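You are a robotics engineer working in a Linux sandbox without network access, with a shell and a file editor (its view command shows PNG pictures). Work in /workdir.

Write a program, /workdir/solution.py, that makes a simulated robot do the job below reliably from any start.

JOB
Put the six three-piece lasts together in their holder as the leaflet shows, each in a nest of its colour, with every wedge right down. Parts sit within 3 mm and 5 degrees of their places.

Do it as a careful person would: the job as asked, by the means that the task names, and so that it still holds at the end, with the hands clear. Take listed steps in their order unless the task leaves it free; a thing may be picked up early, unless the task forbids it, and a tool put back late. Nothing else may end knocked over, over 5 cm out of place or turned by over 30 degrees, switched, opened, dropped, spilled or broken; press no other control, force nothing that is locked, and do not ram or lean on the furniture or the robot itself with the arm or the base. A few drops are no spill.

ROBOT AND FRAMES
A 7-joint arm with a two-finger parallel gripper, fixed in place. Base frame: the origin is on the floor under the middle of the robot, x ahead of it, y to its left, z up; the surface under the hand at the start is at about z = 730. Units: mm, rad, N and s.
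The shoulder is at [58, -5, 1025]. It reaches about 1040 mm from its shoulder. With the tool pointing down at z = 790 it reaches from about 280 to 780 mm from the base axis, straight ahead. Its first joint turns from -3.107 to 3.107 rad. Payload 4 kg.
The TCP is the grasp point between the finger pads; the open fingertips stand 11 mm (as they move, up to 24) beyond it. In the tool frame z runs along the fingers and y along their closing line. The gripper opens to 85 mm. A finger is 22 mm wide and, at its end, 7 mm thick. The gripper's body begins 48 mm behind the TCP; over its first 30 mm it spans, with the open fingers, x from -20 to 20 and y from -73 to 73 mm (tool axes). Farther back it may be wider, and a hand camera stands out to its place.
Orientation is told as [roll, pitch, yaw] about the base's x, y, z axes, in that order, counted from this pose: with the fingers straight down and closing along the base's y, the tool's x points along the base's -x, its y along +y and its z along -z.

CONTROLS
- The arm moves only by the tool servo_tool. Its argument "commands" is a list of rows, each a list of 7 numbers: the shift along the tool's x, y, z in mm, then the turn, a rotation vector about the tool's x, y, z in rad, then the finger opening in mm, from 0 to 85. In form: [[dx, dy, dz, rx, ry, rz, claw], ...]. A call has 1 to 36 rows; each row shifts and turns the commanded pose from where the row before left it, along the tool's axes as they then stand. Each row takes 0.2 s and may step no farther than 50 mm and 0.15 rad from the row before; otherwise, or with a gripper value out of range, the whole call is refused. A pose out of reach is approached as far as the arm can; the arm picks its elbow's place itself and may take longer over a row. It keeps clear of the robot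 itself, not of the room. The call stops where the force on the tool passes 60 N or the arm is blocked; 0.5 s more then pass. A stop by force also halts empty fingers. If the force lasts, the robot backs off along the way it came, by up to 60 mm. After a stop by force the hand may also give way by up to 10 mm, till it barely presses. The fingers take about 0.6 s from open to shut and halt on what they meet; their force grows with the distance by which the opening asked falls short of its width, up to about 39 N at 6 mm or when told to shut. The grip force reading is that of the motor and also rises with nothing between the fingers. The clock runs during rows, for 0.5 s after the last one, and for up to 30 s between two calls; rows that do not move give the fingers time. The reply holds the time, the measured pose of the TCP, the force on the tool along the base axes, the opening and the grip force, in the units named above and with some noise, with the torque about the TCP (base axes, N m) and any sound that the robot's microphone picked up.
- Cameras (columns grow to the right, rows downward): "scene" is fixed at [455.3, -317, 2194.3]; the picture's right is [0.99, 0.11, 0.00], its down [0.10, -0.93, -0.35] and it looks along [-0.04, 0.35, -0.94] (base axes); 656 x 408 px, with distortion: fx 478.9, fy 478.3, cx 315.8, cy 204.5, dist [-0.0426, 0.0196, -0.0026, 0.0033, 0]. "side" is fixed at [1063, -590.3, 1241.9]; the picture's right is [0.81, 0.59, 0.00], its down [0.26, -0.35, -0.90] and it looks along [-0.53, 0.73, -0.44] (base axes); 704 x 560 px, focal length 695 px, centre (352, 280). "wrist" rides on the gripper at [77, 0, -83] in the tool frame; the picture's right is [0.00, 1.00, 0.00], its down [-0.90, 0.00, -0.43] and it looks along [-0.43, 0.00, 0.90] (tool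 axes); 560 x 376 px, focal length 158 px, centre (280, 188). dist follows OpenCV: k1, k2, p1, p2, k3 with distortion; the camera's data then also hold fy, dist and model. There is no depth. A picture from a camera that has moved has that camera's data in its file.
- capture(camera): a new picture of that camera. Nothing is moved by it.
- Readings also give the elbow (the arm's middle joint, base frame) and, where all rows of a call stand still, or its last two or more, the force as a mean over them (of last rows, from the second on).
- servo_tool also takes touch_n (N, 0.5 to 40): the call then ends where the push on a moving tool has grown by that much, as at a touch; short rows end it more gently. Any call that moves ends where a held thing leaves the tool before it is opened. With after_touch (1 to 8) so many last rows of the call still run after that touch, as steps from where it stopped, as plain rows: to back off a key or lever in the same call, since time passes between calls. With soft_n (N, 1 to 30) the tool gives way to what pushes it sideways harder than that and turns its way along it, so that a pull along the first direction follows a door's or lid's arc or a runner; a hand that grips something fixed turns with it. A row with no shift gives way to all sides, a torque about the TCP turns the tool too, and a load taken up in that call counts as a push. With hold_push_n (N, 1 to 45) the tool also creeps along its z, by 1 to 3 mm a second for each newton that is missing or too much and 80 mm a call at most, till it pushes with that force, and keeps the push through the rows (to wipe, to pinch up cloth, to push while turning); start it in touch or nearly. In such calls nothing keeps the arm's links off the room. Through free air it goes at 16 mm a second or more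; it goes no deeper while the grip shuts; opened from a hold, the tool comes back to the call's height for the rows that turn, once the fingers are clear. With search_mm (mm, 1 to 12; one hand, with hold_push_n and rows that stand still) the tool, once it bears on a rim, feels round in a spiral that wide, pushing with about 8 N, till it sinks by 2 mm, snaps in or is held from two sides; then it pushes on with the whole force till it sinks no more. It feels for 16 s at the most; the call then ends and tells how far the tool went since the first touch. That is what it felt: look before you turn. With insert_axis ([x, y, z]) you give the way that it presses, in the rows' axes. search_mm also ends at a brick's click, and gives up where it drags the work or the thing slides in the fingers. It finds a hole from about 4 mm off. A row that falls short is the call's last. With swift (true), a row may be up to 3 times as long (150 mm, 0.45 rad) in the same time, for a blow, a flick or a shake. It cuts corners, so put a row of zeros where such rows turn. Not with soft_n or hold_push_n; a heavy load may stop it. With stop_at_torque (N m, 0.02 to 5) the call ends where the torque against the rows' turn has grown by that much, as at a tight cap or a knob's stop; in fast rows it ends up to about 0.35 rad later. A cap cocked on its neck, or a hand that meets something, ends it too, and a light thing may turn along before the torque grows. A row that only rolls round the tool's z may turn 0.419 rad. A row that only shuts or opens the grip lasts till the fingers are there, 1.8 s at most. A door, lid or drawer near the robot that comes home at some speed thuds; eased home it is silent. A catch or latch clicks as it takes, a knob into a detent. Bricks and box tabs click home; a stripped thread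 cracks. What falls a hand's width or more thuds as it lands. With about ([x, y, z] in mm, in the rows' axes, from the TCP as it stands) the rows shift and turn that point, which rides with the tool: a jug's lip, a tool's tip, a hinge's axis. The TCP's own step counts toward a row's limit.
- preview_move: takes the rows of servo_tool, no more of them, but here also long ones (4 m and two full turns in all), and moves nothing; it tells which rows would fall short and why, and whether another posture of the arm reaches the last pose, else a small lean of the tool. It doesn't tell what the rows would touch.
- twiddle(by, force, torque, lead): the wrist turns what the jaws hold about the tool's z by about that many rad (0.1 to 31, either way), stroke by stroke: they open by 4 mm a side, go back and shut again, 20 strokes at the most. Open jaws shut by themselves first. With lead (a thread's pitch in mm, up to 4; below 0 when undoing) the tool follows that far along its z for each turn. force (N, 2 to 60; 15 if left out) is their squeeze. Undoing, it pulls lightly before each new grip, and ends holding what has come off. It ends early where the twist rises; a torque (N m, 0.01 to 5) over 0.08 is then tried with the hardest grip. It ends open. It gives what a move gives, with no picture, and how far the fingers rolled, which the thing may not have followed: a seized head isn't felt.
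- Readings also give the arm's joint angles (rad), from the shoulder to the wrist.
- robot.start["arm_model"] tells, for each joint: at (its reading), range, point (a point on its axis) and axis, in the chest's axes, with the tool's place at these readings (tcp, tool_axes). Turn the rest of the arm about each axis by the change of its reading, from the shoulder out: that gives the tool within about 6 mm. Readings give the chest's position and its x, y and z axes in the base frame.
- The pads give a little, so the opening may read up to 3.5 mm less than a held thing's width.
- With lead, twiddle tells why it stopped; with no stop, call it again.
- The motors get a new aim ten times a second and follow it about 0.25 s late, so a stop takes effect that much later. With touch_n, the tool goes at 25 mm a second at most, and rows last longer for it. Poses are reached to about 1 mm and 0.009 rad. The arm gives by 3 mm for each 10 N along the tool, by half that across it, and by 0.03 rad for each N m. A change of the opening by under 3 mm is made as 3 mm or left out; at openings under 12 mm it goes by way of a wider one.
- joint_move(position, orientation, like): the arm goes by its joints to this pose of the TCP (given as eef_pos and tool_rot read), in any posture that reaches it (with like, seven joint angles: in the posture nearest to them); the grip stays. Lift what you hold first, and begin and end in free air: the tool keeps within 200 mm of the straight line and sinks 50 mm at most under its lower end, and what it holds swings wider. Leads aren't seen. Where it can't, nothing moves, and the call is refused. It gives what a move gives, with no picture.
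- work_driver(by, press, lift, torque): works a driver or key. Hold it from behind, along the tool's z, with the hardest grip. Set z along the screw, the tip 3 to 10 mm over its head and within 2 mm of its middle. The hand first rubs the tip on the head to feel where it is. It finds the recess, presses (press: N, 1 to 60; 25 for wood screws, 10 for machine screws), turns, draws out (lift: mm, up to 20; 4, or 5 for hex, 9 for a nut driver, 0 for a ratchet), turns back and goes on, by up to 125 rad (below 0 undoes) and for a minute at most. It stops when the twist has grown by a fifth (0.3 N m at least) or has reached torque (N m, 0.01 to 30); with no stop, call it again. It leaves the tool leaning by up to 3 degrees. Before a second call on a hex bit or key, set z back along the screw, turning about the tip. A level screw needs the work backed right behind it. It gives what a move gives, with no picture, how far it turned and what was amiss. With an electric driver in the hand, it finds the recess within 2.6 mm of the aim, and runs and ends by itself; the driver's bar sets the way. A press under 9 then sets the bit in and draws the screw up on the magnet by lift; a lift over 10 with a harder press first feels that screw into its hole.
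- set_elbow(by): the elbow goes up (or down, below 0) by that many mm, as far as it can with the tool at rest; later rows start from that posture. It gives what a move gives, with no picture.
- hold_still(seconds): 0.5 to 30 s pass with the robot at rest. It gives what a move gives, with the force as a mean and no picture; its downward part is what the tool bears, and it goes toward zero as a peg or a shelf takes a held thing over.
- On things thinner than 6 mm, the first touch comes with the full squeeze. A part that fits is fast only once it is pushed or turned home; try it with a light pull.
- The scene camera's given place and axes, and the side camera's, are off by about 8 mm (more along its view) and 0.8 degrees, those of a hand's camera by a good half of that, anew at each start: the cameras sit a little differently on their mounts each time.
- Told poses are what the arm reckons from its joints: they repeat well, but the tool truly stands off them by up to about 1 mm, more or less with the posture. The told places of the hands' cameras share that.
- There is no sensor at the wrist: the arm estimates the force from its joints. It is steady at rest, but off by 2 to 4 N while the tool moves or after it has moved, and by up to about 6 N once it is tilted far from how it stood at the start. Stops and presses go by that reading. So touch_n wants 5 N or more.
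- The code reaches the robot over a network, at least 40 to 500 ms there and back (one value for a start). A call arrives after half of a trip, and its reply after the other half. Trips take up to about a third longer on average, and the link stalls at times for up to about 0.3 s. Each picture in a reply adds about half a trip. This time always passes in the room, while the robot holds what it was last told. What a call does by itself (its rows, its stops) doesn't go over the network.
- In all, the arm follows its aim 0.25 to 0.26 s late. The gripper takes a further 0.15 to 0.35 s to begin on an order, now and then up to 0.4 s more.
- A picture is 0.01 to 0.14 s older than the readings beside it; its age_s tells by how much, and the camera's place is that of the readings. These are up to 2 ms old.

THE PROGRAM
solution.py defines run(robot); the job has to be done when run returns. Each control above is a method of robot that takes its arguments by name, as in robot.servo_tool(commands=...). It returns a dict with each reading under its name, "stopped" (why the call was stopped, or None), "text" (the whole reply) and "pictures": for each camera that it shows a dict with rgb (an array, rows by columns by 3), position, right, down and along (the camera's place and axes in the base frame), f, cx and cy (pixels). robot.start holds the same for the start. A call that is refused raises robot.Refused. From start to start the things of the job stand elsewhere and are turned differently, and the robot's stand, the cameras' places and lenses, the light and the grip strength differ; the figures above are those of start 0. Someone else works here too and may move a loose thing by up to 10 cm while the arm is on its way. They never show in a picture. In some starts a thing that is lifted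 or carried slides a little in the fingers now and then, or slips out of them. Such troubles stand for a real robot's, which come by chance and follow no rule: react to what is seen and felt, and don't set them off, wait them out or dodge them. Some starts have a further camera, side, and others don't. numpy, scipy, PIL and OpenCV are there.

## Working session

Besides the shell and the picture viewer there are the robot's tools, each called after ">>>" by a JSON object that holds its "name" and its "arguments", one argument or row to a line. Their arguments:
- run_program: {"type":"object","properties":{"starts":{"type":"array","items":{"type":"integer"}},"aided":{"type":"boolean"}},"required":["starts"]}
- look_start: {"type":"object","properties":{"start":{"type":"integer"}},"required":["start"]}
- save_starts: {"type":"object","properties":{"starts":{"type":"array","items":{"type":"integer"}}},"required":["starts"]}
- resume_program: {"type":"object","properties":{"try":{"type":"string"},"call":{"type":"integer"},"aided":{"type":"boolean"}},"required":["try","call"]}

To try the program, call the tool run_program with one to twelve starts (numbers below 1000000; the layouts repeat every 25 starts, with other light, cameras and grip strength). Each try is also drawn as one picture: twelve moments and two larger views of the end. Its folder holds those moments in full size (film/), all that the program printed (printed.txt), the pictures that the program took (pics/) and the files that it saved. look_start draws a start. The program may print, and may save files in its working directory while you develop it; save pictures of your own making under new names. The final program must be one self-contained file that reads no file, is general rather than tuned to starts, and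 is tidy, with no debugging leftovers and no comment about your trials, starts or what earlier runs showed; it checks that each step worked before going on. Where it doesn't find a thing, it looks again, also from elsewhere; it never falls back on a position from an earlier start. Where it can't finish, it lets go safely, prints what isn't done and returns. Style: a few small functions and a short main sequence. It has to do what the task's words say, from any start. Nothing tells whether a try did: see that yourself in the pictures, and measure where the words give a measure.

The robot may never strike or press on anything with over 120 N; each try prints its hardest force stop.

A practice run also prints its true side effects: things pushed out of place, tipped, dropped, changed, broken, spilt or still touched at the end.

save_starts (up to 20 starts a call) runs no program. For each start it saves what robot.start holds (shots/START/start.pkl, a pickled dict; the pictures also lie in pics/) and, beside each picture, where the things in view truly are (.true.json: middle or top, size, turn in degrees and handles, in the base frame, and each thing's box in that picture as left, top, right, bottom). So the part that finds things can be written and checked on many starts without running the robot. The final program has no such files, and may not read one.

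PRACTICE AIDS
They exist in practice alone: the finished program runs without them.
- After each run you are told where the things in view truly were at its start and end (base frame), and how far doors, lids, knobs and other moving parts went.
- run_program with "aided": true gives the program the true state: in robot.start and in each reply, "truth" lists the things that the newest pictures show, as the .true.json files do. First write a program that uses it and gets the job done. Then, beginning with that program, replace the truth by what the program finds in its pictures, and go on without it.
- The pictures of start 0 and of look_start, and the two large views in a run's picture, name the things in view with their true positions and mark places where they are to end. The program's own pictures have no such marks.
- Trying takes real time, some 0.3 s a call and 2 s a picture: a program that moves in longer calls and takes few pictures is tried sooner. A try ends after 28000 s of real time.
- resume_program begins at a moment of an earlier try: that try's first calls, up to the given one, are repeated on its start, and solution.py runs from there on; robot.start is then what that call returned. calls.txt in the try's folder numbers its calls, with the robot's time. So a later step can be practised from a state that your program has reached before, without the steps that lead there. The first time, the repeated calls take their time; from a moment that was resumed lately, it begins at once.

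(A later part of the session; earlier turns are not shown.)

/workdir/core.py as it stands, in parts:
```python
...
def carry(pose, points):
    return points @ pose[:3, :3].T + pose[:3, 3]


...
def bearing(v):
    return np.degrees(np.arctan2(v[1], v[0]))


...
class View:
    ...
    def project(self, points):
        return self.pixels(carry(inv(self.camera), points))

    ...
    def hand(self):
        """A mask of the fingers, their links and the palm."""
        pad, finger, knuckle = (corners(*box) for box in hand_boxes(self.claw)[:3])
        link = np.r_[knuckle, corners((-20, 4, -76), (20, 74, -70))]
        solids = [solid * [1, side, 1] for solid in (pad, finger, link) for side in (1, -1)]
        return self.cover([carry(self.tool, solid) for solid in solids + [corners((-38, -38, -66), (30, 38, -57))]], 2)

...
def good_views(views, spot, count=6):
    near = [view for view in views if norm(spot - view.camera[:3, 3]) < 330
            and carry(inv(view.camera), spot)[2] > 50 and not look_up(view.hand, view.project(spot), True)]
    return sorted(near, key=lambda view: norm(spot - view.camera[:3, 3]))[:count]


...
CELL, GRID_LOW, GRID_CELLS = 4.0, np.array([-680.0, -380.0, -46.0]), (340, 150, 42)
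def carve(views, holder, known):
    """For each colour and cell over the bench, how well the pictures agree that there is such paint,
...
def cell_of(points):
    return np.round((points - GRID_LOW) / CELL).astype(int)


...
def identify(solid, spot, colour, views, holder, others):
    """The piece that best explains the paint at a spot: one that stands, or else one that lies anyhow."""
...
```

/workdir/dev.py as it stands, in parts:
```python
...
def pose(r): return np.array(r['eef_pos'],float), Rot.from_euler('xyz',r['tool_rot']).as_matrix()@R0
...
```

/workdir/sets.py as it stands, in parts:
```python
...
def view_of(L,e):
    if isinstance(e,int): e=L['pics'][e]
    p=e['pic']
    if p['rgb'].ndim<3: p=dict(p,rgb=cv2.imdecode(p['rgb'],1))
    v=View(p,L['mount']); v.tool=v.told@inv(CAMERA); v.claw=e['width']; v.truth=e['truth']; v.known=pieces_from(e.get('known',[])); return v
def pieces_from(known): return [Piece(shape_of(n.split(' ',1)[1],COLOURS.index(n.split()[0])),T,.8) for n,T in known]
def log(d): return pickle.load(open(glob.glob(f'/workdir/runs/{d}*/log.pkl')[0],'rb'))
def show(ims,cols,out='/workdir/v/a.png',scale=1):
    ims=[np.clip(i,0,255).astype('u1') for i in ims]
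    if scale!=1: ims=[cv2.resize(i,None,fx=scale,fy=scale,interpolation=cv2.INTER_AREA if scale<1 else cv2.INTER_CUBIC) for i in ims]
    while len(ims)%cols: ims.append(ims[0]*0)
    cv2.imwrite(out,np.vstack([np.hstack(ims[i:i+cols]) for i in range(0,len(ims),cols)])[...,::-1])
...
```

```bash
cd /workdir && cat src/60_bench.py src/70_hands.py src/80_main.py
```

```text
# ---------------------------------------------------------------- keeping track of the bench

def trust(mm, degrees):
    """Weights for a pose that is known to within so much, along and about all axes or each one."""
    return np.diag(np.r_[np.ones(3) / mm, np.full(3, 57.3) / degrees])


class Bench:
    """What is known of the holder and the pieces, and the looks that keep it up to date."""

    def __init__(self, arm):
        self.arm, self.holder, self.pieces = arm, None, []
        self.fillings = Counter()  # how often a piece of each kind was set into each nest
        self.failures = Counter()  # how often a move with a piece of each shape went wrong

    def look_at(self, spots, distance=190, roll=0, side=0):
        views = []
        for tool in (viewpoint(spot, distance, roll, side) for spot in spots):
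            if tool is not None:
                self.arm.travel(tool)
                views.append(self.arm.look())
        return views

    def find_holder(self):
        """Finds the holder, and learns from its rims how the hand camera truly sits."""
        for azimuth in (None, 0, 45, -45):
            views = [self.arm.look()] if azimuth is None else self.look_at([turn("z", azimuth) @ [600, 0, HOLDER_Z]], 400)
            score, holder = spot_holder(views[0])
            if score < 0.04:
                continue
            views = self.look_at([holder[:3, 3]], 280)
            holder = spot_holder(views[0])[1]
            for along, roll, side in ((-120, 90, 0), (-120, 0, 30), (0, 0, 30), (0, 0, -30), (120, 0, -30), (120, -90, 0)):
                views += self.look_at([carry(holder, np.array([along, -10.0, 0]))], 190, roll, side)
            weights = np.diag([0, 0, 8, 4e3, 4e3, 0, 1, 1, 0.6, 400, 400, 400])
            holder, mount, match = fit_holder(views, holder, [], (18, 18, 14, 14, 10, 10, 7, 7, 5, 3, 2, 1.5, 1.5), weights)
            if match > 0.55:
                self.holder, self.arm.mount = holder, mount
                return
        raise Trouble("the holder was not found")

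    def others(self, piece):
        return [other for other in self.pieces if other is not piece]

    def sight(self, piece, views, reach, weights, pose=None):
        """The piece as the pictures show it, looked for within a reach (mm) of its pose or another."""
        guess = piece if pose is None else Piece(piece.shape, pose)
        return refine(guess, views, self.holder, self.others(piece), np.r_[np.geomspace(reach, 1.5, reach + 1), 1.5], weights)

    def anchor(self, view):
        """Moves a view's camera and tool to where the rims show them to be."""
        seen = fit_holder([view], self.holder, self.pieces, (3, 2, 1.5, 1.5), trust(0.7, 0.2))[0]
        view.camera, view.tool = (self.holder @ inv(seen) @ pose for pose in (view.camera, view.tool))
        return view

    def take_stock(self, views):
        """Follows the known pieces in fresh pictures, drops those that are gone, and adds new ones."""
        views, wedges = [self.anchor(view) for view in views], [self.wedge_in(nest) for nest in range(6)]
        fast = [self.occupant(kind, nest) for kind in KINDS[:2] for nest in range(6) if self.wedged(nest)]
        for piece in list(self.pieces):
            showing = good_views(views, piece.middle)
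            if len(showing) >= 3 and piece not in wedges:
                seen = self.sight(piece, showing, 4, trust(3, 3))
                NOTE("lost", piece.shape.name, seen.match, piece.middle) if seen.match < 0.43 else 0
                piece.pose, piece.match = seen.pose, seen.match
                if seen.match < (0.3 if piece in fast else 0.43):
                    self.pieces.remove(piece)
        fresh = find_pieces(views, self.holder, self.pieces)
        NOTE("new", len(self.pieces), [(p.shape.name, p.match, p.middle, p.pose[2, 2]) for p in fresh]) if self.pieces and fresh else 0
        self.pieces += fresh
        for nest in range(6):
            self.seek_wedge(views, nest)

    def seek_wedge(self, views, nest):
        """Looks afresh for a wedge between a toe and a heel, where only its height is open."""
        shape, place, known = shape_for("wedge", nest), nest_pose(self.holder, nest), self.wedge_in(nest)
        missing = shape in FULL_SET - self.counts() and self.occupant("heel", nest) and not self.blockers("wedge", nest)
        showing = good_views(views, carry(place, UP * 50))
        if len(showing) >= 3 and (known or missing):
            self.pieces = self.others(known)
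            guesses = (Piece(shape, raised(place, height)) for height in range(0, 50, 6))
            best = max((self.sight(guess, showing, 4, trust((1, 1, 5), 1)) for guess in guesses), key=lambda piece: piece.match)
            NOTE("seek", nest, best.match, best.pose[2, 3] - place[2, 3])
            if best.match > (0.3 if self.fillings["wedge", nest] else 0.42):
                self.pieces.append(best)

    def inspect(self, spot):
        """Takes stock of what stands round a spot."""
        axes = turn("z", bearing(spot))
        offsets = np.array([(60, 80, 0), (-30, 90, 0), (-30, -90, 0), (60, -80, 0)])
        self.take_stock(self.look_at(np.r_[spot[:2], HOLDER_Z] + offsets @ axes.T))

    def survey(self, shift=0):
        """Takes stock of the whole bench, with a closer look at whatever is in doubt."""
        along = np.linspace(540, -540, 9) + shift
        spots = [(u, v, 0) for k, v in enumerate((50, -90, -230)) for u in along[::(-1) ** k]]
        self.take_stock(self.look_at(carry(self.holder, np.array(spots))))
        surplus = self.counts() - FULL_SET
        for piece in [piece for piece in self.loose() if piece.match < 0.55 or piece.shape in surplus]:
            if piece in self.pieces:
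                self.pieces.remove(piece)
                self.inspect(piece.middle)

    def review(self):
        """Takes stock of the holder."""
        spots = [(u, v, 0) for k, v in enumerate((70, -50)) for u in np.linspace(-260, 260, 5)[::(-1) ** k]]
        self.take_stock(self.look_at(carry(self.holder, np.array(spots))))

    def counts(self):
        return Counter(piece.shape for piece in self.pieces)

    def stranger(self, view, spot):
        """Whether the picture shows paint near a spot that no known piece or rim accounts for."""
        known = view.hand | view.cover([piece.outer for piece in self.pieces], 5)
        near = view.cover([np.r_[spot[:2], HOLDER_Z] + turn("z", np.arange(0, 360, 30)[:, None])[:, :, 0] * 100])
        on_bench = view.cover([carry(self.holder, corners((-570, -280, -24), (570, 130, -24)))])
        paint = (view.paint.max(2) > 0.6) & near & on_bench & ~known
        size = int(12 * view.f / (view.camera[2, 3] - HOLDER_Z))
        return cv2.erode(paint.astype("u1"), np.ones((size, size), "u1"), borderValue=0).sum() > 20

    def misfit(self, piece, nest):
        """How far a piece is from its place in a nest, as a share of the 3 mm and 5 degrees allowed."""
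        place = nest_pose(self.holder, nest)
        if piece is self.wedge_in(nest):
            return (piece.pose - place)[2, 3] / 3
        return max(norm(piece.middle - carry(place, piece.shape.middle)) / 3, degrees_between(piece.pose, place) / 5)

    def wedge_in(self, nest):
        """The wedge that stands in a nest, right down or not."""
        place = nest_pose(self.holder, nest)
        return next((piece for piece in self.pieces if piece.shape is shape_for("wedge", nest) and piece.pose[2, 2] > 0.99
                     and norm((piece.pose - place)[:2, 3]) < 5 and piece.pose[2, 3] < place[2, 3] + 48), None)

    def wedged(self, nest):
        return self.wedge_in(nest) is not None or self.fillings["wedge", nest] > 0

    def occupant(self, kind, nest, slack=None):
        """The piece that sits in a place. One that was set in repeatedly may use up more of what is
        allowed, and one that a wedge holds fast goes where the wedge goes."""
        slack = slack or (3 if kind != "wedge" and self.wedged(nest) else min(0.55 + 0.15 * self.fillings[kind, nest], 0.95))
        fitting = (piece for piece in self.pieces if piece.shape is shape_for(kind, nest))
        return next((piece for piece in fitting if self.misfit(piece, nest) < slack), None)

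    def vacancies(self, kinds):
        return [place for place in product(kinds, range(6)) if self.occupant(*place) is None]

    def loose(self):
        seated = [self.occupant(*place) for place in product(KINDS, range(6))]
        return [piece for piece in self.pieces if piece not in seated]

    def blockers(self, kind, nest):
        """The pieces on a nest, but for its own toe and heel where they are not what is to be set in."""
        mates = [self.occupant(mate, nest, 3) for mate in KINDS[:2] if mate != kind]
        local = inv(self.holder @ frame(((nest - 2.5) * PITCH, 0, 0)))
        return [piece for piece in self.pieces if piece not in mates
                and (np.abs(carry(local, piece.outer)[:, :2]) < (45, 75)).all(1).any()]


# ---------------------------------------------------------------- moving a piece

class Move:
    """Takes one piece by a grasp and sets it down at a target, checking each step."""

    def __init__(self, bench, piece, grasp, target, nest=None):
        self.bench, self.arm, self.piece, self.grasp = bench, bench.arm, piece, grasp
        self.origin, self.target, self.nest = piece.pose, target, nest
        self.held = None  # the piece's pose in the tool's frame

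    def run(self):
        NOTE(">>", self.piece.shape.name, "nest", self.nest, self.piece.middle, "lean", lean_of(self.origin @ self.grasp.tool), lean_of(self.target @ self.grasp.tool), self.target[:2, 3], "up", self.origin[2, 2], self.target[2, 2], "c", self.grasp.cost)
        try:
            self.take()
            if self.nest is None or self.piece.shape.kind != "wedge":
                self.set_down()
                self.let_go()
                self.confirm()
            else:
                self.push_home(self.target if self.piece is self.bench.wedge_in(self.nest) else self.let_in())
                self.let_go()
            self.bench.fillings[self.piece.shape.kind, self.nest] += 1
        except Trouble as trouble:
            print(f"The {self.piece.shape.name} was not moved as planned: {trouble}.")
            NOTE("!!", str(trouble))
            self.bench.failures[self.piece.shape] += 1
            self.recover()

    def obstructed(self, view, spot):
        """Whether something unknown lies near a spot. If looking has not cleared that up, the hand feels its way."""
        return self.bench.failures[self.piece.shape] < 3 and self.bench.stranger(view, spot)

    def take(self):
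        arm, piece, grasp = self.arm, self.piece, self.grasp
        tool, arm.claw = piece.pose @ grasp.tool, grasp.opening
        rise = piece.outer[:, 2].max() + 22 - lowest(tool, grasp.opening)
        if not arm.travel(backed_off(tool, rise)):
            raise Trouble("the way to it was blocked")
        view = arm.look()
        seen = self.bench.sight(piece, [view], 4, trust(0.8, 0.5))
        NOTE("pre", seen.match, seen.middle - piece.middle, degrees_between(seen.pose, piece.pose), self.bench.stranger(view, piece.middle))
        if seen.match < 0.4 or norm(seen.middle - piece.middle) > 4 or self.obstructed(view, piece.middle):
            raise Trouble("things are not where they were")
        self.origin, tool = seen.pose, seen.pose @ grasp.tool
        arm.move(backed_off(tool, rise - 8))
        if not arm.move(tool, 10, touch_n=12):
            raise Trouble("the fingers met something")
        arm.grip(0)
        self.held = inv(arm.tool) @ seen.pose
        self.held[1, 3] = inv(grasp.tool)[1, 3]
        NOTE("grip", arm.width, grasp.width, arm.force)
        if not -8 < arm.width - grasp.width < 4:
            self.let_go()
            raise Trouble("the grip missed")

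    @property
    def holding(self):
        return self.held is not None and self.arm.width > 0.6 * self.grasp.width

    def check_hold(self, view):
        """Finds how the piece now sits in the fingers."""
        if not self.holding:
            raise Trouble("it slipped out")
        guess = Piece(self.piece.shape, view.tool @ self.held)
        seen = self.bench.sight(self.piece, [view], 6, trust(1.5, 2), guess.pose)
        NOTE("hold", seen.match, (seen.middle - guess.middle) @ view.tool[:3, :3], Rotation.from_matrix(inv(view.tool)[:3, :3] @ seen.pose[:3, :3] @ self.held[:3, :3].T).as_rotvec(degrees=True), self.arm.width)
        if seen.match < 0.6:
            slides = (frame((x, 0, z), turn("y", angle)) for x, z, angle in product((-7, 0, 7), (0, 7, 14), (-24, -12, 0, 12, 24)))
            slid = max((self.bench.sight(self.piece, [view], 6, trust(3, 4), view.tool @ slide @ self.held) for slide in slides),
                       key=lambda piece: piece.match)
            NOTE("slid", slid.match, (slid.middle - guess.middle) @ view.tool[:3, :3], degrees_between(slid.pose, guess.pose))
            seen = slid if slid.match > seen.match + 0.05 else seen
        if seen.match < 0.45:
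            raise Trouble("it sits askew in the fingers")
        self.held, self.piece.pose = inv(view.tool) @ seen.pose, seen.pose

    def tool_for(self, pose, height=0):
        return raised(pose, height) @ inv(self.held)

    def carry_to(self, pose, height):
        """Carries the piece to a height over a pose, and takes a look there."""
        arrived = self.arm.travel(self.tool_for(pose, height), carry(self.held, self.piece.shape.outer))
        self.piece.pose = self.arm.tool @ self.held
        if not arrived:
            raise Trouble("the way was blocked" if self.holding else "it slipped out")
        return self.arm.look()

    def bring(self, height):
        """Brings the piece over its target. Gives the motion from what the rims show to what the arm reckons."""
        self.arm.move(raised(self.arm.aim, 35), 12)
        self.check_hold(self.arm.look())
        view = self.carry_to(self.target, CLEAR_Z - self.target[2, 3])
        self.check_hold(view)
        if self.obstructed(view, self.target[:3, 3]):
            raise Trouble("something is in its way")
        view = self.carry_to(self.target, height) if self.target[2, 3] + height < CLEAR_Z else view
        told = view.tool
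        self.check_hold(self.bench.anchor(view))
        NOTE("anchor", (told @ inv(view.tool) @ self.target)[:3, 3] - self.target[:3, 3], degrees_between(told, view.tool))
        return told @ inv(view.tool)

    def lower(self, pose, height, step, **options):
        """Lowers the piece toward a height over a pose. Gives the height that it has reached."""
        self.arm.move(self.tool_for(pose, height), step, **options)
        self.piece.pose = self.arm.tool @ self.held
        NOTE("low", height, (inv(pose) @ self.piece.pose)[:3, 3], (inv(self.target) @ self.piece.pose)[:2, 3], degrees_between(pose, self.piece.pose), bool(self.arm.stopped), self.arm.force)
        if not self.holding:
            raise Trouble("it slipped out")
        return self.piece.pose[2, 3] - pose[2, 3]

    def set_down(self):
        target = self.bring(22) @ self.target
        self.arm.move(self.tool_for(target, 7), 8)
        self.lower(target, -3, 1.2, touch_n=6)
        self.piece.pose = self.target

    def let_in(self):
        """Lets the wedge's tongues into the grooves of the toe and the heel. Gives the pose at which it is home."""
        top = HEIGHT * SIZES[self.piece.shape.colour]
        toe, heel = (self.bench.occupant(kind, self.nest) for kind in KINDS[:2])
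        home = glide(toe.pose, heel.pose, 2)[0]
        home = self.bring(top + 14) @ frame((*home[:2, 3], self.target[2, 3]), turn("z", bearing(home[:, 0])))
        self.arm.move(self.tool_for(home, top + 4), 6)
        if self.lower(home, top - 16, 1.5, touch_n=10) > top - 6:
            self.arm.move(self.tool_for(home, top + 14), 4)
            raise Trouble("it missed the grooves")
        return home

    def push_home(self, home):
        """Pushes the wedge, which fits snugly, harder and harder till it is down and sinks no more.
        What the arm gives way sideways is made up for."""
        aim, height = home, (self.arm.tool @ self.held - home)[2, 3]
        for goal in np.r_[np.arange(height - 10, -3, -10), np.arange(-7, -50, -7)]:
            before, height = height, self.lower(aim, goal, 4)
            aim = frame((self.tool_for(home) - self.arm.tool)[:3, 3] * [0.7, 0.7, 0]) @ aim
            if (goal < -10 and height < 2 and before - height < 0.7) or self.arm.force[2] > 42:
                break
        self.arm.move(self.tool_for(home, height - 1), 8)
        self.piece.pose = raised(self.target, height * (height > 1))

    def let_go(self):
        self.held, opening = None, max(self.grasp.opening, self.arm.width + 8)
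        self.arm.grip(min(self.arm.width + 14, opening) if standing(self.origin) else opening)
        self.arm.move(backed_off(self.arm.aim, 55), 15)

    def confirm(self):
        """Checks that the piece stands where it was set down. One that was turned over is looked for afresh."""
        if not standing(self.origin):
            self.bench.pieces.remove(self.piece)
            self.bench.inspect(self.piece.middle)
            return
        view = self.bench.anchor(self.arm.look())
        seen = self.bench.sight(self.piece, [view], 3, trust((2, 2, 0.3), (0.5, 0.5, 3)))
        NOTE("conf", seen.match, (seen.middle - self.piece.middle) @ self.target[:3, :3], degrees_between(seen.pose, self.piece.pose))
        if seen.match < 0.4:
            raise Trouble("it is not seen where it was set down")
        self.piece.pose = seen.pose

    def recover(self):
        """Puts back what is still held, and takes stock wherever the piece may now be."""
        spots = [self.piece.middle]
        if self.holding:
            self.arm.travel(self.tool_for(self.origin, 30), carry(self.held, self.piece.shape.outer))
            self.arm.move(self.tool_for(self.origin, -8), 2, touch_n=6)
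            self.piece.pose = self.arm.tool @ self.held
            spots.insert(0, self.piece.middle)
            self.let_go()
        elif self.held is not None or self.bench.failures[self.piece.shape] % 2 == 0:
            self.bench.pieces.remove(self.piece)
        for spot in spots:
            self.bench.inspect(spot)


# ---------------------------------------------------------------- the job

def next_move(bench, kinds):
    """The best move toward filling the next places: straight in, by way of a free spot, or making room."""
    def planner(piece):
        return Planner(bench.holder, piece, bench.others(piece), bench.failures[piece.shape])

    vacancies, loose = bench.vacancies(kinds), bench.loose()
    blockers = {nest: bench.blockers(kind, nest) for kind, nest in vacancies if kind == vacancies[0][0]}
    wanted = [(piece, nest) for nest, piece in product(blockers, loose) if piece.shape is shape_for(vacancies[0][0], nest)]
    ready = [(piece, nest) for piece, nest in wanted if set(blockers[nest]) <= {piece}]
    ways = [(*way, piece, nest) for piece, nest in ready if (way := planner(piece).into_nest(piece.pose, nest))]
    if ways:
        _, grasp, piece, nest = min(ways, key=lambda way: way[0])
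        return Move(bench, piece, grasp, nest_pose(bench.holder, nest), nest)
    neighbours = sorted(((norm(other.middle - piece.middle), other) for piece, _ in ready for other in loose
                         if other is not piece), key=lambda pair: pair[0])
    in_the_way = sorted(sum(blockers.values(), []), key=lambda piece: -piece.outer[:, 2].max())
    in_the_way += [other for distance, other in neighbours if distance < 140]
    for piece, nest in ready + [(piece, None) for piece in dict.fromkeys(in_the_way)]:
        way = planner(piece).via_free_spot(nest)
        if way:
            return Move(bench, piece, *way)
    return None


def fill(bench, kinds):
    """Moves pieces till a look over the holder shows all those of some kinds in their places."""
    searches = 0
    for _ in range(30):
        if not bench.vacancies(kinds):
            bench.review()
            NOTE("review", [(p.match, bench.misfit(p, n)) for k, n in product(kinds, range(6)) for p in [bench.occupant(k, n, 5)] if p])
            if not bench.vacancies(kinds):
                return
        move = None if FULL_SET - bench.counts() and searches == 0 else next_move(bench, kinds)
        if move:
            move.run()
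        elif searches < 4:
            searches += 1
            bench.survey(shift=35 * (-1) ** searches)
        else:
            raise Trouble("a piece cannot be found or taken")
    raise Trouble("too many moves have failed")


def run(robot):
    bench = Bench(Arm(robot))
    try:
        bench.find_holder()
        bench.survey()
        for count in (1, 2, 3):
            fill(bench, KINDS[:count])
        print("All six lasts are in their nests.")
    except (Trouble, robot.Refused) as trouble:
        undone = [f"{shape_for(*place).name} in nest {place[1] + 1}" for place in bench.vacancies(KINDS)]
        print(f"Stopped, as {trouble}. Not done: {', '.join(undone)}.")
    bench.arm.travel(within_reach(raised(bench.arm.aim, 80)))
```

```bash
cd /workdir && cat exp.py sets.py dev2.py t_plan.py t_drop.py t_find.py; ls runs
```

```text
import sys; sys.path.insert(0,'/workdir')
from sets import *
import core
def run(robot):
    robot=Rec(robot); B=[]; log=[]
    class Bn(core.Bench):
        def __init__(s,a): super().__init__(a); B.append(s)
    core.Bench=Bn
    look=core.Arm.look
    def lk(s):
        v=look(s); e=robot.pics[-1]; e['known']=[(p.shape.name,p.pose.copy()) for p in B[0].pieces]; e['tag']=sys._getframe(1).f_code.co_name; return v
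    core.Arm.look=lk
    core.STAMP=lambda: f"{len(robot.pics)}|{robot.last['time']:.0f}"
    try: core.run(robot)
    finally:
        b=B[0]
        for e in robot.pics: e['pic']=dict(e['pic'],rgb=cv2.imencode('.png',e['pic']['rgb'])[1])
        pickle.dump(dict(pics=robot.pics,holder=b.holder,mount=b.arm.mount,known=[(p.shape.name,p.pose) for p in b.pieces]),open('log.pkl','wb'))
from dev2 import *
import glob
def load(d):
    L=pickle.load(open(f'/workdir/runs/{d}/log.pkl','rb')); vs=[]
    for e in L['pics']:
        vs.append(view_of(L,e))
    return L,vs
def view_of(L,e):
    if isinstance(e,int): e=L['pics'][e]
    p=e['pic']
    if p['rgb'].ndim<3: p=dict(p,rgb=cv2.imdecode(p['rgb'],1))
    v=View(p,L['mount']); v.tool=v.told@inv(CAMERA); v.claw=e['width']; v.truth=e['truth']; v.known=pieces_from(e.get('known',[])); return v
def pieces_from(known): return [Piece(shape_of(n.split(' ',1)[1],COLOURS.index(n.split()[0])),T,.8) for n,T in known]
def log(d): return pickle.load(open(glob.glob(f'/workdir/runs/{d}*/log.pkl')[0],'rb'))
def show(ims,cols,out='/workdir/v/a.png',scale=1):
    ims=[np.clip(i,0,255).astype('u1') for i in ims]
    if scale!=1: ims=[cv2.resize(i,None,fx=scale,fy=scale,interpolation=cv2.INTER_AREA if scale<1 else cv2.INTER_CUBIC) for i in ims]
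    while len(ims)%cols: ims.append(ims[0]*0)
    cv2.imwrite(out,np.vstack([np.hstack(ims[i:i+cols]) for i in range(0,len(ims),cols)])[...,::-1])
def truth_parts(truth):
    out=[]
    for t in truth:
        nm=t['name'].replace('last ',''); h=t['size'][2]-(14 if nm=='wedge' else 0); col=0 if h<53.5 else 1 if h<57 else 2
        sh=shape_of(nm,col); c=(sh.points.min(0)+sh.points.max(0))/2; R=turn('z',t['yaw'])
        out.append((sh,frame(np.array(t['centre'])-R@c,R),t))
    return out
def silhouette(v,sh,pose):
    m=np.zeros(v.rgb.shape[:2],'u1'); loc=carry(inv(v.camera)@pose,sh.points)
    if loc[:,2].min()<20: return m
    px=np.round(v.pixels(loc)*16).astype('i4')
    for f in sh.faces[sh.faces.max(1)<sh.painted]: cv2.fillConvexPoly(m,px[f],1,shift=4)
    return m
def overlay(v,pieces,holder=None,n=420,span=None,at=None):
    pts=[]
    for p in pieces:
        l,nr,o,w=p.shape.contour(inv(v.camera)@p.pose,v.f*2); pts+=[(u,(255,0,0) if k else (255,255,0)) for u,k in zip(v.pixels(l),o)]
    uv=np.array([u for u,c in pts]); c=(uv.min(0)+uv.max(0))/2 if at is None else np.array(at); s=n/(span or np.ptp(uv,axis=0).max()+24)
    if holder is not None:
        for k in range(6): pts+=[(u,(255,0,255)) for u in v.pixels(rim_contour(v,holder,k)[0])]
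    im=cv2.warpAffine(255*(v.rgb/255)**.75,np.array([[s,0,n/2-s*c[0]],[0,s,n/2-s*c[1]]]),(n,n),flags=cv2.INTER_CUBIC)
    for u,col in pts: cv2.circle(im,tuple(np.round((u-c)*s+n/2).astype(int).tolist()),1,col,-1)
    return im
from core import *
import pickle,time
class Rec:
    """wraps the robot, keeps the latest truth and logs calls"""
    def __init__(s,robot): s.r=robot; s.start=robot.start; s.Refused=robot.Refused; s.truth=robot.start.get('truth'); s.last=robot.start; s.pics=[]
    def __getattr__(s,n):
        def f(**k):
            x=getattr(s.r,n)(**k)
            if 'truth' in x: s.truth=x['truth']
            if n=='capture': s.pics.append(dict(pic=x['pictures'][k['camera']],cam=k['camera'],truth=s.truth,width=s.last['gripper_width'],last={k:v for k,v in s.last.items() if k not in('pictures','truth')}))
            elif 'eef_pos' in x: s.last=x
            return x
        return f
np.set_printoptions(precision=2,suppress=True,linewidth=170)
from sets import *
import sys,json
def bench_of(d):
    b=Bench(None); b.holder=log(d)['holder']; b.pieces=pieces_from(log(d)['known']); b.fillings.update(product(KINDS,range(6))); return b
def bench_truth(s):
    T={}
    for f in glob.glob(f'/workdir/shots/{s}/pics/*.true.json'):
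        j=json.load(open(f)); j=j if isinstance(j,list) else j.get('things',j)
        for t in j: T[tuple(np.round(t['centre']))]=t
    b=Bench(None); H=pickle.load(open('/workdir/rough.pkl','rb'))[s,'wrist'][1].copy(); H[2,3]=755; b.holder=H
    b.pieces=[Piece(sh,P,.8) for sh,P,t in truth_parts([t for t in T.values() if t['tilt']<30])]
    return b
def play(b,verbose=True):
    n=parks=0; leans=[]; t0=time.time()
    for sh,c in (FULL_SET-b.counts()).items():
        for k,nest in [pl for pl in product(KINDS,range(6)) if shape_for(*pl) is sh][:c]: b.pieces.append(Piece(sh,nest_pose(b.holder,nest))) if k!='wedge' else None
    for n in range(60):
        if not b.vacancies(KINDS): break
        t=time.time(); m=next_move(b,KINDS)
        if m is None: break
        a,z=m.piece.pose@m.grasp.tool,m.target@m.grasp.tool; parks+=m.nest is None; leans.append(max(lean_of(a),lean_of(z)))
        if verbose: print(f'{m.piece.shape.name:17s} r{norm(m.piece.middle[:2]):.0f} up{m.piece.pose[2,2]:.2f}>{m.target[2,2]:.2f} nest {m.nest} lean {lean_of(a):.0f}>{lean_of(z):.0f} w{m.grasp.width:.0f} c{m.grasp.cost:.1f} q7 {posture(a)[6]:.1f}>{posture(z)[6]:.1f} {time.time()-t:.1f}s')
        m.piece.pose=m.target
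    return n,parks,round(max(leans,default=0)),b.vacancies(KINDS),[p.shape.name for p in b.loose()],round(time.time()-t0)
if __name__=='__main__':
    for d in sys.argv[1:]:
        print(d,play(bench_of(d)) if d[0]=='0' and len(d)>1 else play(bench_truth(int(d)),False),flush=True)
from t_plan import *
rng=np.random.default_rng(int(sys.argv[1]))
def settle(sh,d):
    P=sh.outer-sh.middle
    for s in np.geomspace(.03,.002,400):
        p=P[(P@d).argmax()]; d=unit(d-s*unit(p-d*(p@d)))
    return d
def settled(sh,pose):
    d=settle(sh,-pose[2,:3]); m=carry(pose,sh.middle); fl=carry(pose,sh.outer)[:,2].min()
    P=nudge(np.r_[0,0,0,swing(pose[:3,:3]@d,-UP)],m)@pose
    return P
for it in range(int(sys.argv[2])):
    s=rng.integers(25); b=bench_truth(s); kind=KINDS[it%3] if len(sys.argv)<4 else sys.argv[3]
    for k in KINDS[:KINDS.index(kind)]:
        for n in range(6):
            p=next((p for p in b.loose() if p.shape is shape_for(k,n)),None)
            if p: p.pose=nest_pose(b.holder,n)
            else: b.pieces.append(Piece(shape_for(k,n),nest_pose(b.holder,n)))
    p=rng.choice([p for p in b.loose() if p.shape.kind==kind]); nest=[n for n in range(6) if shape_for(kind,n) is p.shape][0]
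    down=-UP
    while down[2]<-.9: down=settle(p.shape,unit(rng.normal(size=3)))
    for _ in range(200):
        l=np.array([rng.uniform(-420,420),rng.uniform(-240,-100) if kind=='wedge' else rng.uniform(-240,70),0]); l[2]=floor_z(l)
        P=frame(carry(b.holder,l),turn('z',rng.uniform(0,360)))@p.shape.resting(down); p.pose=P
        if floor_z(l,40)==floor_z(l,-40) and l[2]<0 and norm(P[:2,3])<850 and Planner(b.holder,p,b.others(p)).others.query(p.outer)[0].min()>3: break
    out=f'{s} {p.shape.name} {down} r{norm(p.middle[:2]):.0f}:'; t=time.time(); ok=False
    for step in range(4):
        pl=Planner(b.holder,p,[q for q in b.others(p)])
        if pl.into_nest(p.pose,nest): ok=True; break
        w=pl.via_free_spot(nest)
        if not w:
            near=[q for q in b.loose() if q is not p and norm(q.middle-p.middle)<140]
            if not near: break
            out+=f' clear{len(near)}'; b.pieces=[q for q in b.pieces if q not in near]; continue
        fl=755+floor_z(carry(inv(b.holder),carry(w[1],p.shape.middle))); gap=carry(w[1],p.shape.outer)[:,2].min()-fl
        out+=f' {lean_of(p.pose@w[0].tool):.0f}>{lean_of(w[1]@w[0].tool):.0f} w{w[0].width:.0f} c{w[0].cost:.0f} up{w[1][2,2]:.1f} g{gap:.0f};'
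        p.pose=settled(p.shape,w[1]); p.pose=raised(p.pose,fl-p.outer[:,2].min())
    print('ok  ' if ok else 'FAIL',out,f'{time.time()-t:.0f}s',flush=True)
from sets import *
import core,sys
def err(p,truth):
    c=carry(p.pose,(p.shape.points.min(0)+p.shape.points.max(0))/2)
    sh,T,t=min(truth_parts(truth),key=lambda q:norm(c-q[2]['centre']))
    if norm(c-t['centre'])>25: return 'no truth'
    dy=(bearing(p.pose[:,0])-t['yaw']+180)%360-180
    if p.shape.kind=='wedge': dy=(dy+90)%180-90
    return ('' if sh is p.shape else 'WRONG ')+f"{c-t['centre']} yaw {dy:.1f} tilt {np.degrees(np.arccos(p.pose[2,2])):.1f}/{t['tilt']}"
def survey_views(L):
    ks=[k for k,e in enumerate(L['pics']) if k>=7] if 'tag' not in L['pics'][0] else [k for k,e in enumerate(L['pics']) if k>=8 and not e['known']]
    return [view_of(L,k) for k in ks]
if __name__=='__main__':
  np.set_printoptions(precision=1)
  R=core.refine; calls=[]
  def rf(*a,**k):
      q=R(*a,**k); calls.append((q,len(a[4]),a[4][-1])); return q
  core.refine=rf
  for d in sys.argv[1:]:
    L=log(d); vs=survey_views(L); H=L['holder'].copy(); H[2,3]=max(H[2,3],755) if d<'009' else H[2,3]; t=time.time(); calls.clear(); P=find_pieces(vs,H,[]); print(d,len(vs),len(P),'%.0fs'%(time.time()-t))
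    for p in P:
        alts=[q for q,_,r in calls if r<2 and norm(q.middle-p.middle)<30 and (q.shape is not p.shape or (degrees_between(q.pose,p.pose)>15 and p.shape.kind!='wedge'))]
        a=max(alts,key=lambda q:q.match,default=None); f=p.fit
        if p.match<.7 or (a and a.match>.5) or 'W' in err(p,vs[-1].truth) or p.pose[2,2]<.99: print(f'{p.shape.name:17s} m {p.match:.2f} {f.found/(f.shown+1)*10} sup {f.shown[1]/f.whole:.2f} alt {a.match if a else 0:.2f} v{len(good_views(vs,p.middle))}',err(p,vs[-1].truth))
    print('  min',np.sort([p.match for p in P])[:6]*100,'sup',min(p.fit.shown[1]/p.fit.whole for p in P))
    pickle.dump([(p.shape.name,p.pose) for p in P],open(glob.glob(f'runs/{d}*')[0]+'/found.pkl','wb'))
003_start0
004_start0
005_start0
006_start0
007_start0
007_start10
007_start16
007_start18
007_start23
007_start5
008_start10
009_start10
010_start10
011_start10
011_start5
012_start10
012_start5
013_start10
014_start10
014_start5
015_start10
016_start0
016_start10
016_start16
016_start2
016_start5
016_start7
017_start16
018_start0
018_start16
018_start18
018_start2
018_start4
018_start8
```

```bash
cd /workdir && export OMP_NUM_THREADS=1 OPENBLAS_NUM_THREADS=1; cut -c1-200 runs/018_start4/notes.txt | grep -v -E " (low|hold|anchor|grip) " | head -70; cat runs/018_start4/printed.txt | tail; python3 - <<'E'
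from sets import *
L=log('018_start4')
for p in pieces_from(L['known']): print(p.shape.name,p.middle,p.pose[2,2])
print(carry(inv(L['holder']),np.array([32,-680,762.])))
E
```

```text
62|160 >> green left toe nest 0 [634.9 -166.8 756.4] lean 0.49 0.00 [620.7 -319.9] up 1.00 1.00 c 7.43
63|169 pre 0.87 [0.0 0.1 0.0] 0.14 False
67|191 conf 0.53 [-0.7 1.3 -0.0] 0.26
67|191 >> yellow left toe nest None [197.2 -837.7 755.6] lean 34.88 45.00 [657.4 -164.0] up 0.98 1.00 c 2.80
68|201 pre 0.74 [-0.5 0.0 0.2] 0.20 False
70|223 elbow [-0.6 1.0 -0.1 1.2 -0.8 1.1 2.0]
72|232 conf 0.83 [0.2 0.1 0.1] 0.54
72|232 >> yellow left toe nest 2 [681.9 -137.6 757.5] lean 4.72 5.00 [502.6 -436.9] up 1.00 1.00 c 5.72
73|237 pre 0.85 [0.1 0.4 0.7] 0.20 False
77|259 conf 0.67 [0.6 -1.4 0.0] 0.67
77|259 >> yellow right toe nest None [893.1 -175.8 749.3] lean 30.03 30.00 [174.6 -623.4] up 1.00 1.00 c 6.92
78|269 pre 0.91 [0.2 0.1 0.7] 0.13 False
82|294 conf 0.86 [0.6 0.8 0.1] 0.29
82|294 >> yellow right toe nest 3 [201.7 -648.3 757.5] lean 0.24 0.00 [443.9 -495.8] up 1.00 1.00 c 6.00
83|297 pre 0.77 [-0.2 0.2 0.3] 0.27 False
87|317 conf 0.50 [0.2 0.3 0.0] 0.35
87|317 >> blue left toe nest None [79.3 -807.2 749.2] lean 20.17 20.00 [190.8 -610.4] up 1.00 1.00 c 3.17
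88|328 pre 0.86 [-0.1 0.5 0.6] 0.21 False
92|350 conf 0.89 [-0.1 0.7 0.0] 0.05
92|350 >> blue left toe nest 4 [201.8 -647.9 758.7] lean 0.03 0.00 [384.4 -553.9] up 1.00 1.00 c 3.60
93|356 pre 0.88 [0.0 -0.1 0.4] 0.22 False
97|376 conf 0.70 [0.4 0.9 -0.0] 0.37
97|376 >> blue right toe nest None [778.4 -38.8 750.2] lean 4.92 5.00 [189.3 -610.8] up 1.00 1.00 c 3.29
98|392 pre 0.75 [-0.1 0.3 0.1] 0.36 False
102|416 conf 0.78 [-2.1 -0.7 -0.1] 2.67
102|416 >> blue right toe nest 5 [203.3 -646.0 758.6] lean 5.06 5.00 [325.7 -612.8] up 1.00 1.00 c 7.77
103|421 pre 0.89 [0.6 -0.0 0.4] 0.25 False
107|442 conf 0.67 [0.8 0.5 -0.0] 1.11
153|557 elbow [-1.6 0.9 0.2 1.1 -0.2 1.2 0.1]
Stopped, as a piece cannot be found or taken. Not done: green right toe in nest 2, green heel in nest 1, green heel in nest 2, yellow heel in nest 3, yellow heel in nest 4, blue heel in nest 5, blue heel in nest 6, green wedge in nest 1, green wedge in nest 2, yellow wedge in nest 3, yellow wedge in nest 4, blue wedge in nest 5, blue wedge in nest 6.
green left toe [ 645.04 -345.37  772.48] 0.9999869063169987
green heel [674.95  17.73 753.22] 0.999983225961863
green heel [  93.8  -616.68  761.76] 0.9999680377292577
green wedge [ 470.26 -241.35  764.81] 0.999951376268953
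green wedge [ 324.49 -424.24  764.86] 0.9999998696889946
yellow left toe [ 526.2  -462.44  773.39] 0.9999997386328435
yellow heel [ 149.18 -484.39  763.57] 0.9999937893279423
yellow heel [ 451.66 -152.97  764.03] 0.9999935442680096
yellow right toe [ 469.92 -521.06  773.37] 0.9999990295241643
yellow wedge [ 258.66 -442.17  766.74] 0.999972884740139
yellow wedge [ 340.83 -253.41  766.94] 0.9999930063310356
blue left toe [ 411.47 -582.43  774.47] 0.999999609630152
blue right toe [ 353.31 -640.4   774.48] 0.9999923459363483
blue heel [512.12 -83.01 765.45] 0.9999975215418941
blue heel [  20.37 -576.26  765.42] 0.9999423387462838
blue wedge [ 430.66 -317.81  768.59] 0.9999807611459528
blue wedge [ 281.97 -359.07  768.5 ] 0.9999544983356909
[ 462.85 -176.89    6.56]
```

```bash
cd /workdir && export OMP_NUM_THREADS=1 OPENBLAS_NUM_THREADS=1; python3 - <<'E'
from sets import *
import core
L=log('018_start4'); n=len(L['pics']); print(n,[ (k,len(e['known'])) for k,e in enumerate(L['pics']) if k==0 or len(e['known'])!=len(L['pics'][k-1]['known'])])
H=L['holder']
vs=[view_of(L,k) for k in range(n-27,n)]
known=pieces_from(L['known'])
spot=np.array([32,-680,762.])
gv=good_views(vs,spot); print(len(gv))
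print([t for t in vs[-1].truth if norm(np.array(t['centre'])-spot)<40])
ims=[]
for v in gv:
    c=v.project(spot); s=3; im=cv2.warpAffine(v.rgb,np.array([[s,0,210-s*c[0]],[0,s,210-s*c[1]]]),(420,420),flags=cv2.INTER_CUBIC); ims.append(im)
show(ims,3)
sol=carve(vs,H,known)
for c in range(3):
    d=ndimage.gaussian_filter(sol[c],3,truncate=2.5); sp=np.array(np.unravel_index(d.argmax(),GRID_CELLS))*CELL+GRID_LOW; print(c,d.max(),sp)
R=core.refine
def rf(*a,**k):
    q=R(*a,**k); print(q.shape.name,round(q.match,2),q.middle,round(q.pose[2,2],2),round(bearing(q.pose[:,0])),len(a[4])); return q
core.refine=rf
d=ndimage.gaussian_filter(sol[0],3,truncate=2.5); sp=np.array(np.unravel_index(d.argmax(),GRID_CELLS))*CELL+GRID_LOW
identify(sol[0],sp,0,vs,H,known)
E
```

```text
188 [(0, 0), (35, 17)]
5
[{'name': 'right last toe', 'centre': [32.0, -680.0, 762.0], 'size': [49.0, 66.0, 52.0], 'yaw': 0.0, 'tilt': 11, 'foot_top_z': [729.0, 795.0]}]
0 0.51101476 [ 468. -160.   -6.]
1 0.011672141 [-36.  60.   6.]
2 0.015513053 [156.  -4.  10.]
green wedge 0.15 [  36.77 -696.64  747.63] 0.99 30 5
green wedge 0.15 [  36.76 -696.66  747.69] 1.0 -149 5
green heel 0.17 [  36.77 -692.29  747.93] 0.98 -2 5
green heel 0.14 [  34.68 -691.57  750.8 ] 1.0 -94 5
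green heel 0.18 [  37.29 -692.29  747.33] 0.98 -2 5
green wedge 0.15 [  36.67 -696.65  746.98] 0.99 -150 5
green heel 0.2 [  38.47 -686.99  749.43] -0.09 170 5
green heel 0.21 [  36.87 -686.41  751.42] -0.18 -130 5
green wedge 0.13 [  42.1  -695.73  753.84] 0.91 44 5
green wedge 0.13 [  42.08 -695.75  753.84] 0.91 -136 5
green wedge 0.13 [  40.96 -691.14  748.04] -0.28 -169 5
green heel 0.26 [  38.16 -686.72  749.17] -0.11 -11 5
green wedge 0.12 [  36.99 -698.3   748.1 ] -0.27 -29 5
green heel 0.18 [  34.91 -693.49  755.48] 0.9 78 5
green heel 0.19 [  33.08 -687.4   749.78] -0.06 166 5
green wedge 0.19 [  38.63 -687.65  748.33] -0.14 168 5
green wedge 0.13 [  41.02 -694.68  748.41] -0.03 -59 5
green heel 0.2 [  37.8  -688.18  748.11] 0.05 -173 5
green heel 0.25 [  38.25 -687.17  749.58] -0.11 -10 5
green heel 0.21 [  37.1  -686.65  750.67] -0.18 -127 5
green heel 0.2 [  38.8  -686.93  748.5 ] -0.09 170 5
green heel 0.21 [  37.6  -688.25  748.05] 0.04 -175 5
green heel 0.18 [  33.05 -687.27  749.61] -0.05 168 5
green wedge 0.18 [  38.66 -687.04  747.35] -0.13 168 5
```

View /workdir/v/a.png

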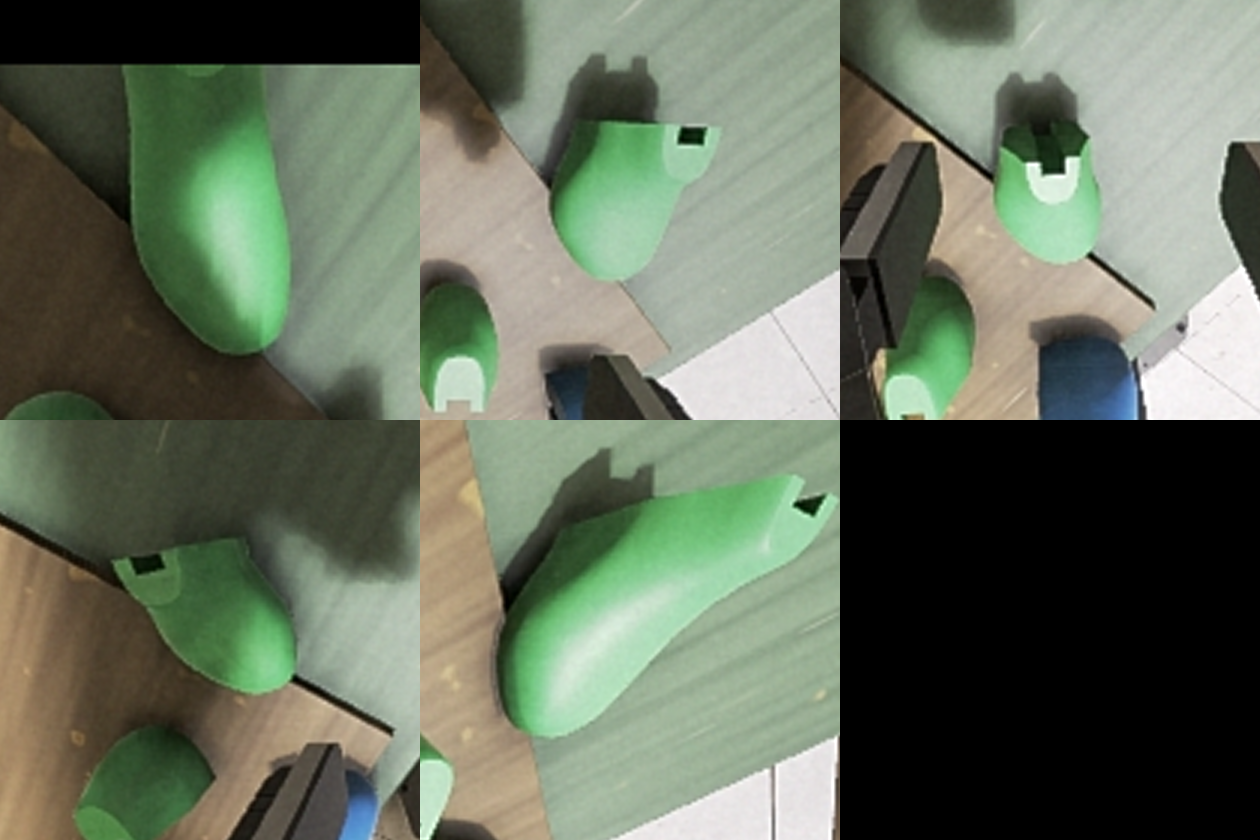

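```bash
cd /workdir && export OMP_NUM_THREADS=1 OPENBLAS_NUM_THREADS=1; python3 - <<'E'
from sets import *
import core
L=log('018_start4'); n=len(L['pics'])
H=L['holder']
vs=[view_of(L,k) for k in range(n-27,n)]
known=pieces_from(L['known'])
spot=np.array([32,-680,762.])
gv=good_views(vs,spot)
ims=[]
for v in gv[1:5]:
    ims+= [v.rgb, v.paint[...,[1,0,2]]*255*np.array([1,1,1])+v.hand[...,None]*50]
show(ims,4,scale=.7)
sol=carve(vs,H,known)
c=cell_of(np.array([468,-170,0.]))
print((sol[0][c[0]-9:c[0]+9,c[1]-12:c[1]+12].sum(2)).round().astype(int))
v=gv[2]; p=v.project(spot).astype(int)
for dx,dy in ((0,10),(0,-5),(12,10),(-12,10),(40,0),(60,-30)):
    print(dx,dy,v.rgb[p[1]+dy,p[0]+dx],v.tints[p[1]+dy,p[0]+dx],v.paint[p[1]+dy,p[0]+dx])
E
```

```text
[[ 0  0  0  0  0  0  0  0  0  0  0  0  0  0  0  0  0  0  0  0  0  0  0  0]
 [ 0  0  0  0  0  0  0  0  1  1  0  0  0  0  0  0  0  0  0  0  0  0  0  0]
 [ 0  0  0  0  0  1  1  2  3  3  3  3  3  3  0  0  0  0  0  0  0  0  0  0]
 [ 0  0  0  0  1  1  2  2  3  4  6  6  6  7  5  2  0  0  0  0  0  0  0  0]
 [ 0  0  0  1  1  1  1  1  2  3  4  5  6  7  7  6  2  0  0  0  0  0  0  0]
 [ 0  0  0  0  0  0  0  0  0  1  2  4  5  7  8  8  6  1  0  0  0  0  0  0]
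 [ 0  0  0  0  0  0  0  0  0  0  0  1  3  6  8  8  9  4  0  0  0  0  0  0]
 [ 0  0  0  0  0  0  0  0  0  0  0  0  1  4  8  9 10  8  2  0  0  0  0  0]
 [ 0  0  0  0  0  0  0  0  0  0  0  0  2  3  6 10 12 11  7  2  1  0  0  0]
 [ 0  0  0  0  0  0  0  0  0  0  0  1  2  4  7 11 13 13 12  6  1  0  0  0]
 [ 0  0  0  0  0  0  0  1  0  0  0  0  4  5  9 10 13 13 14  9  0  0  0  0]
 [ 0  0  0  0  0  0  0  0  1  1  0  1  5  7 10 10 11 13 12  2  0  0  0  0]
 [ 0  0  0  0  0  0  0  0  0  1  1  1  3  8 10 11  9 10  5  0  0  0  0  0]
 [ 0  0  0  0  0  0  0  0  0  0  1  2  4  6 10 11 11  3  0  0  0  0  0  0]
 [ 0  0  0  0  0  0  0  0  0  0  0  1  4  6  8 11  1  0  0  0  0  0  0  0]
 [ 0  0  0  0  0  0  0  0  0  0  0  0  1  5  6  0  0  0  0  0  0  0  0  0]
 [ 0  0  0  0  0  0  0  0  0  0  0  0  0  1  0  0  0  0  0  0  0  0  0  0]
 [ 0  0  0  0  0  0  0  0  0  0  0  0  0  0  0  0  0  0  0  0  0  0  0  0]]
0 10 [177. 227. 192.] [0.21 0.09 0.01] [0.54 0.   0.  ]
0 -5 [223. 240. 224.] [ 0.07  0.05 -0.02] [0. 0. 0.]
12 10 [169. 222. 183.] [ 0.24  0.11 -0.  ] [0.56 0.   0.  ]
-12 10 [177. 192. 158.] [ 0.11  0.16 -0.13] [0. 0. 0.]
40 0 [199. 206. 197.] [ 0.04  0.03 -0.02] [0. 0. 0.]
60 -30 [197. 204. 194.] [ 0.04  0.04 -0.02] [0. 0. 0.]
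```

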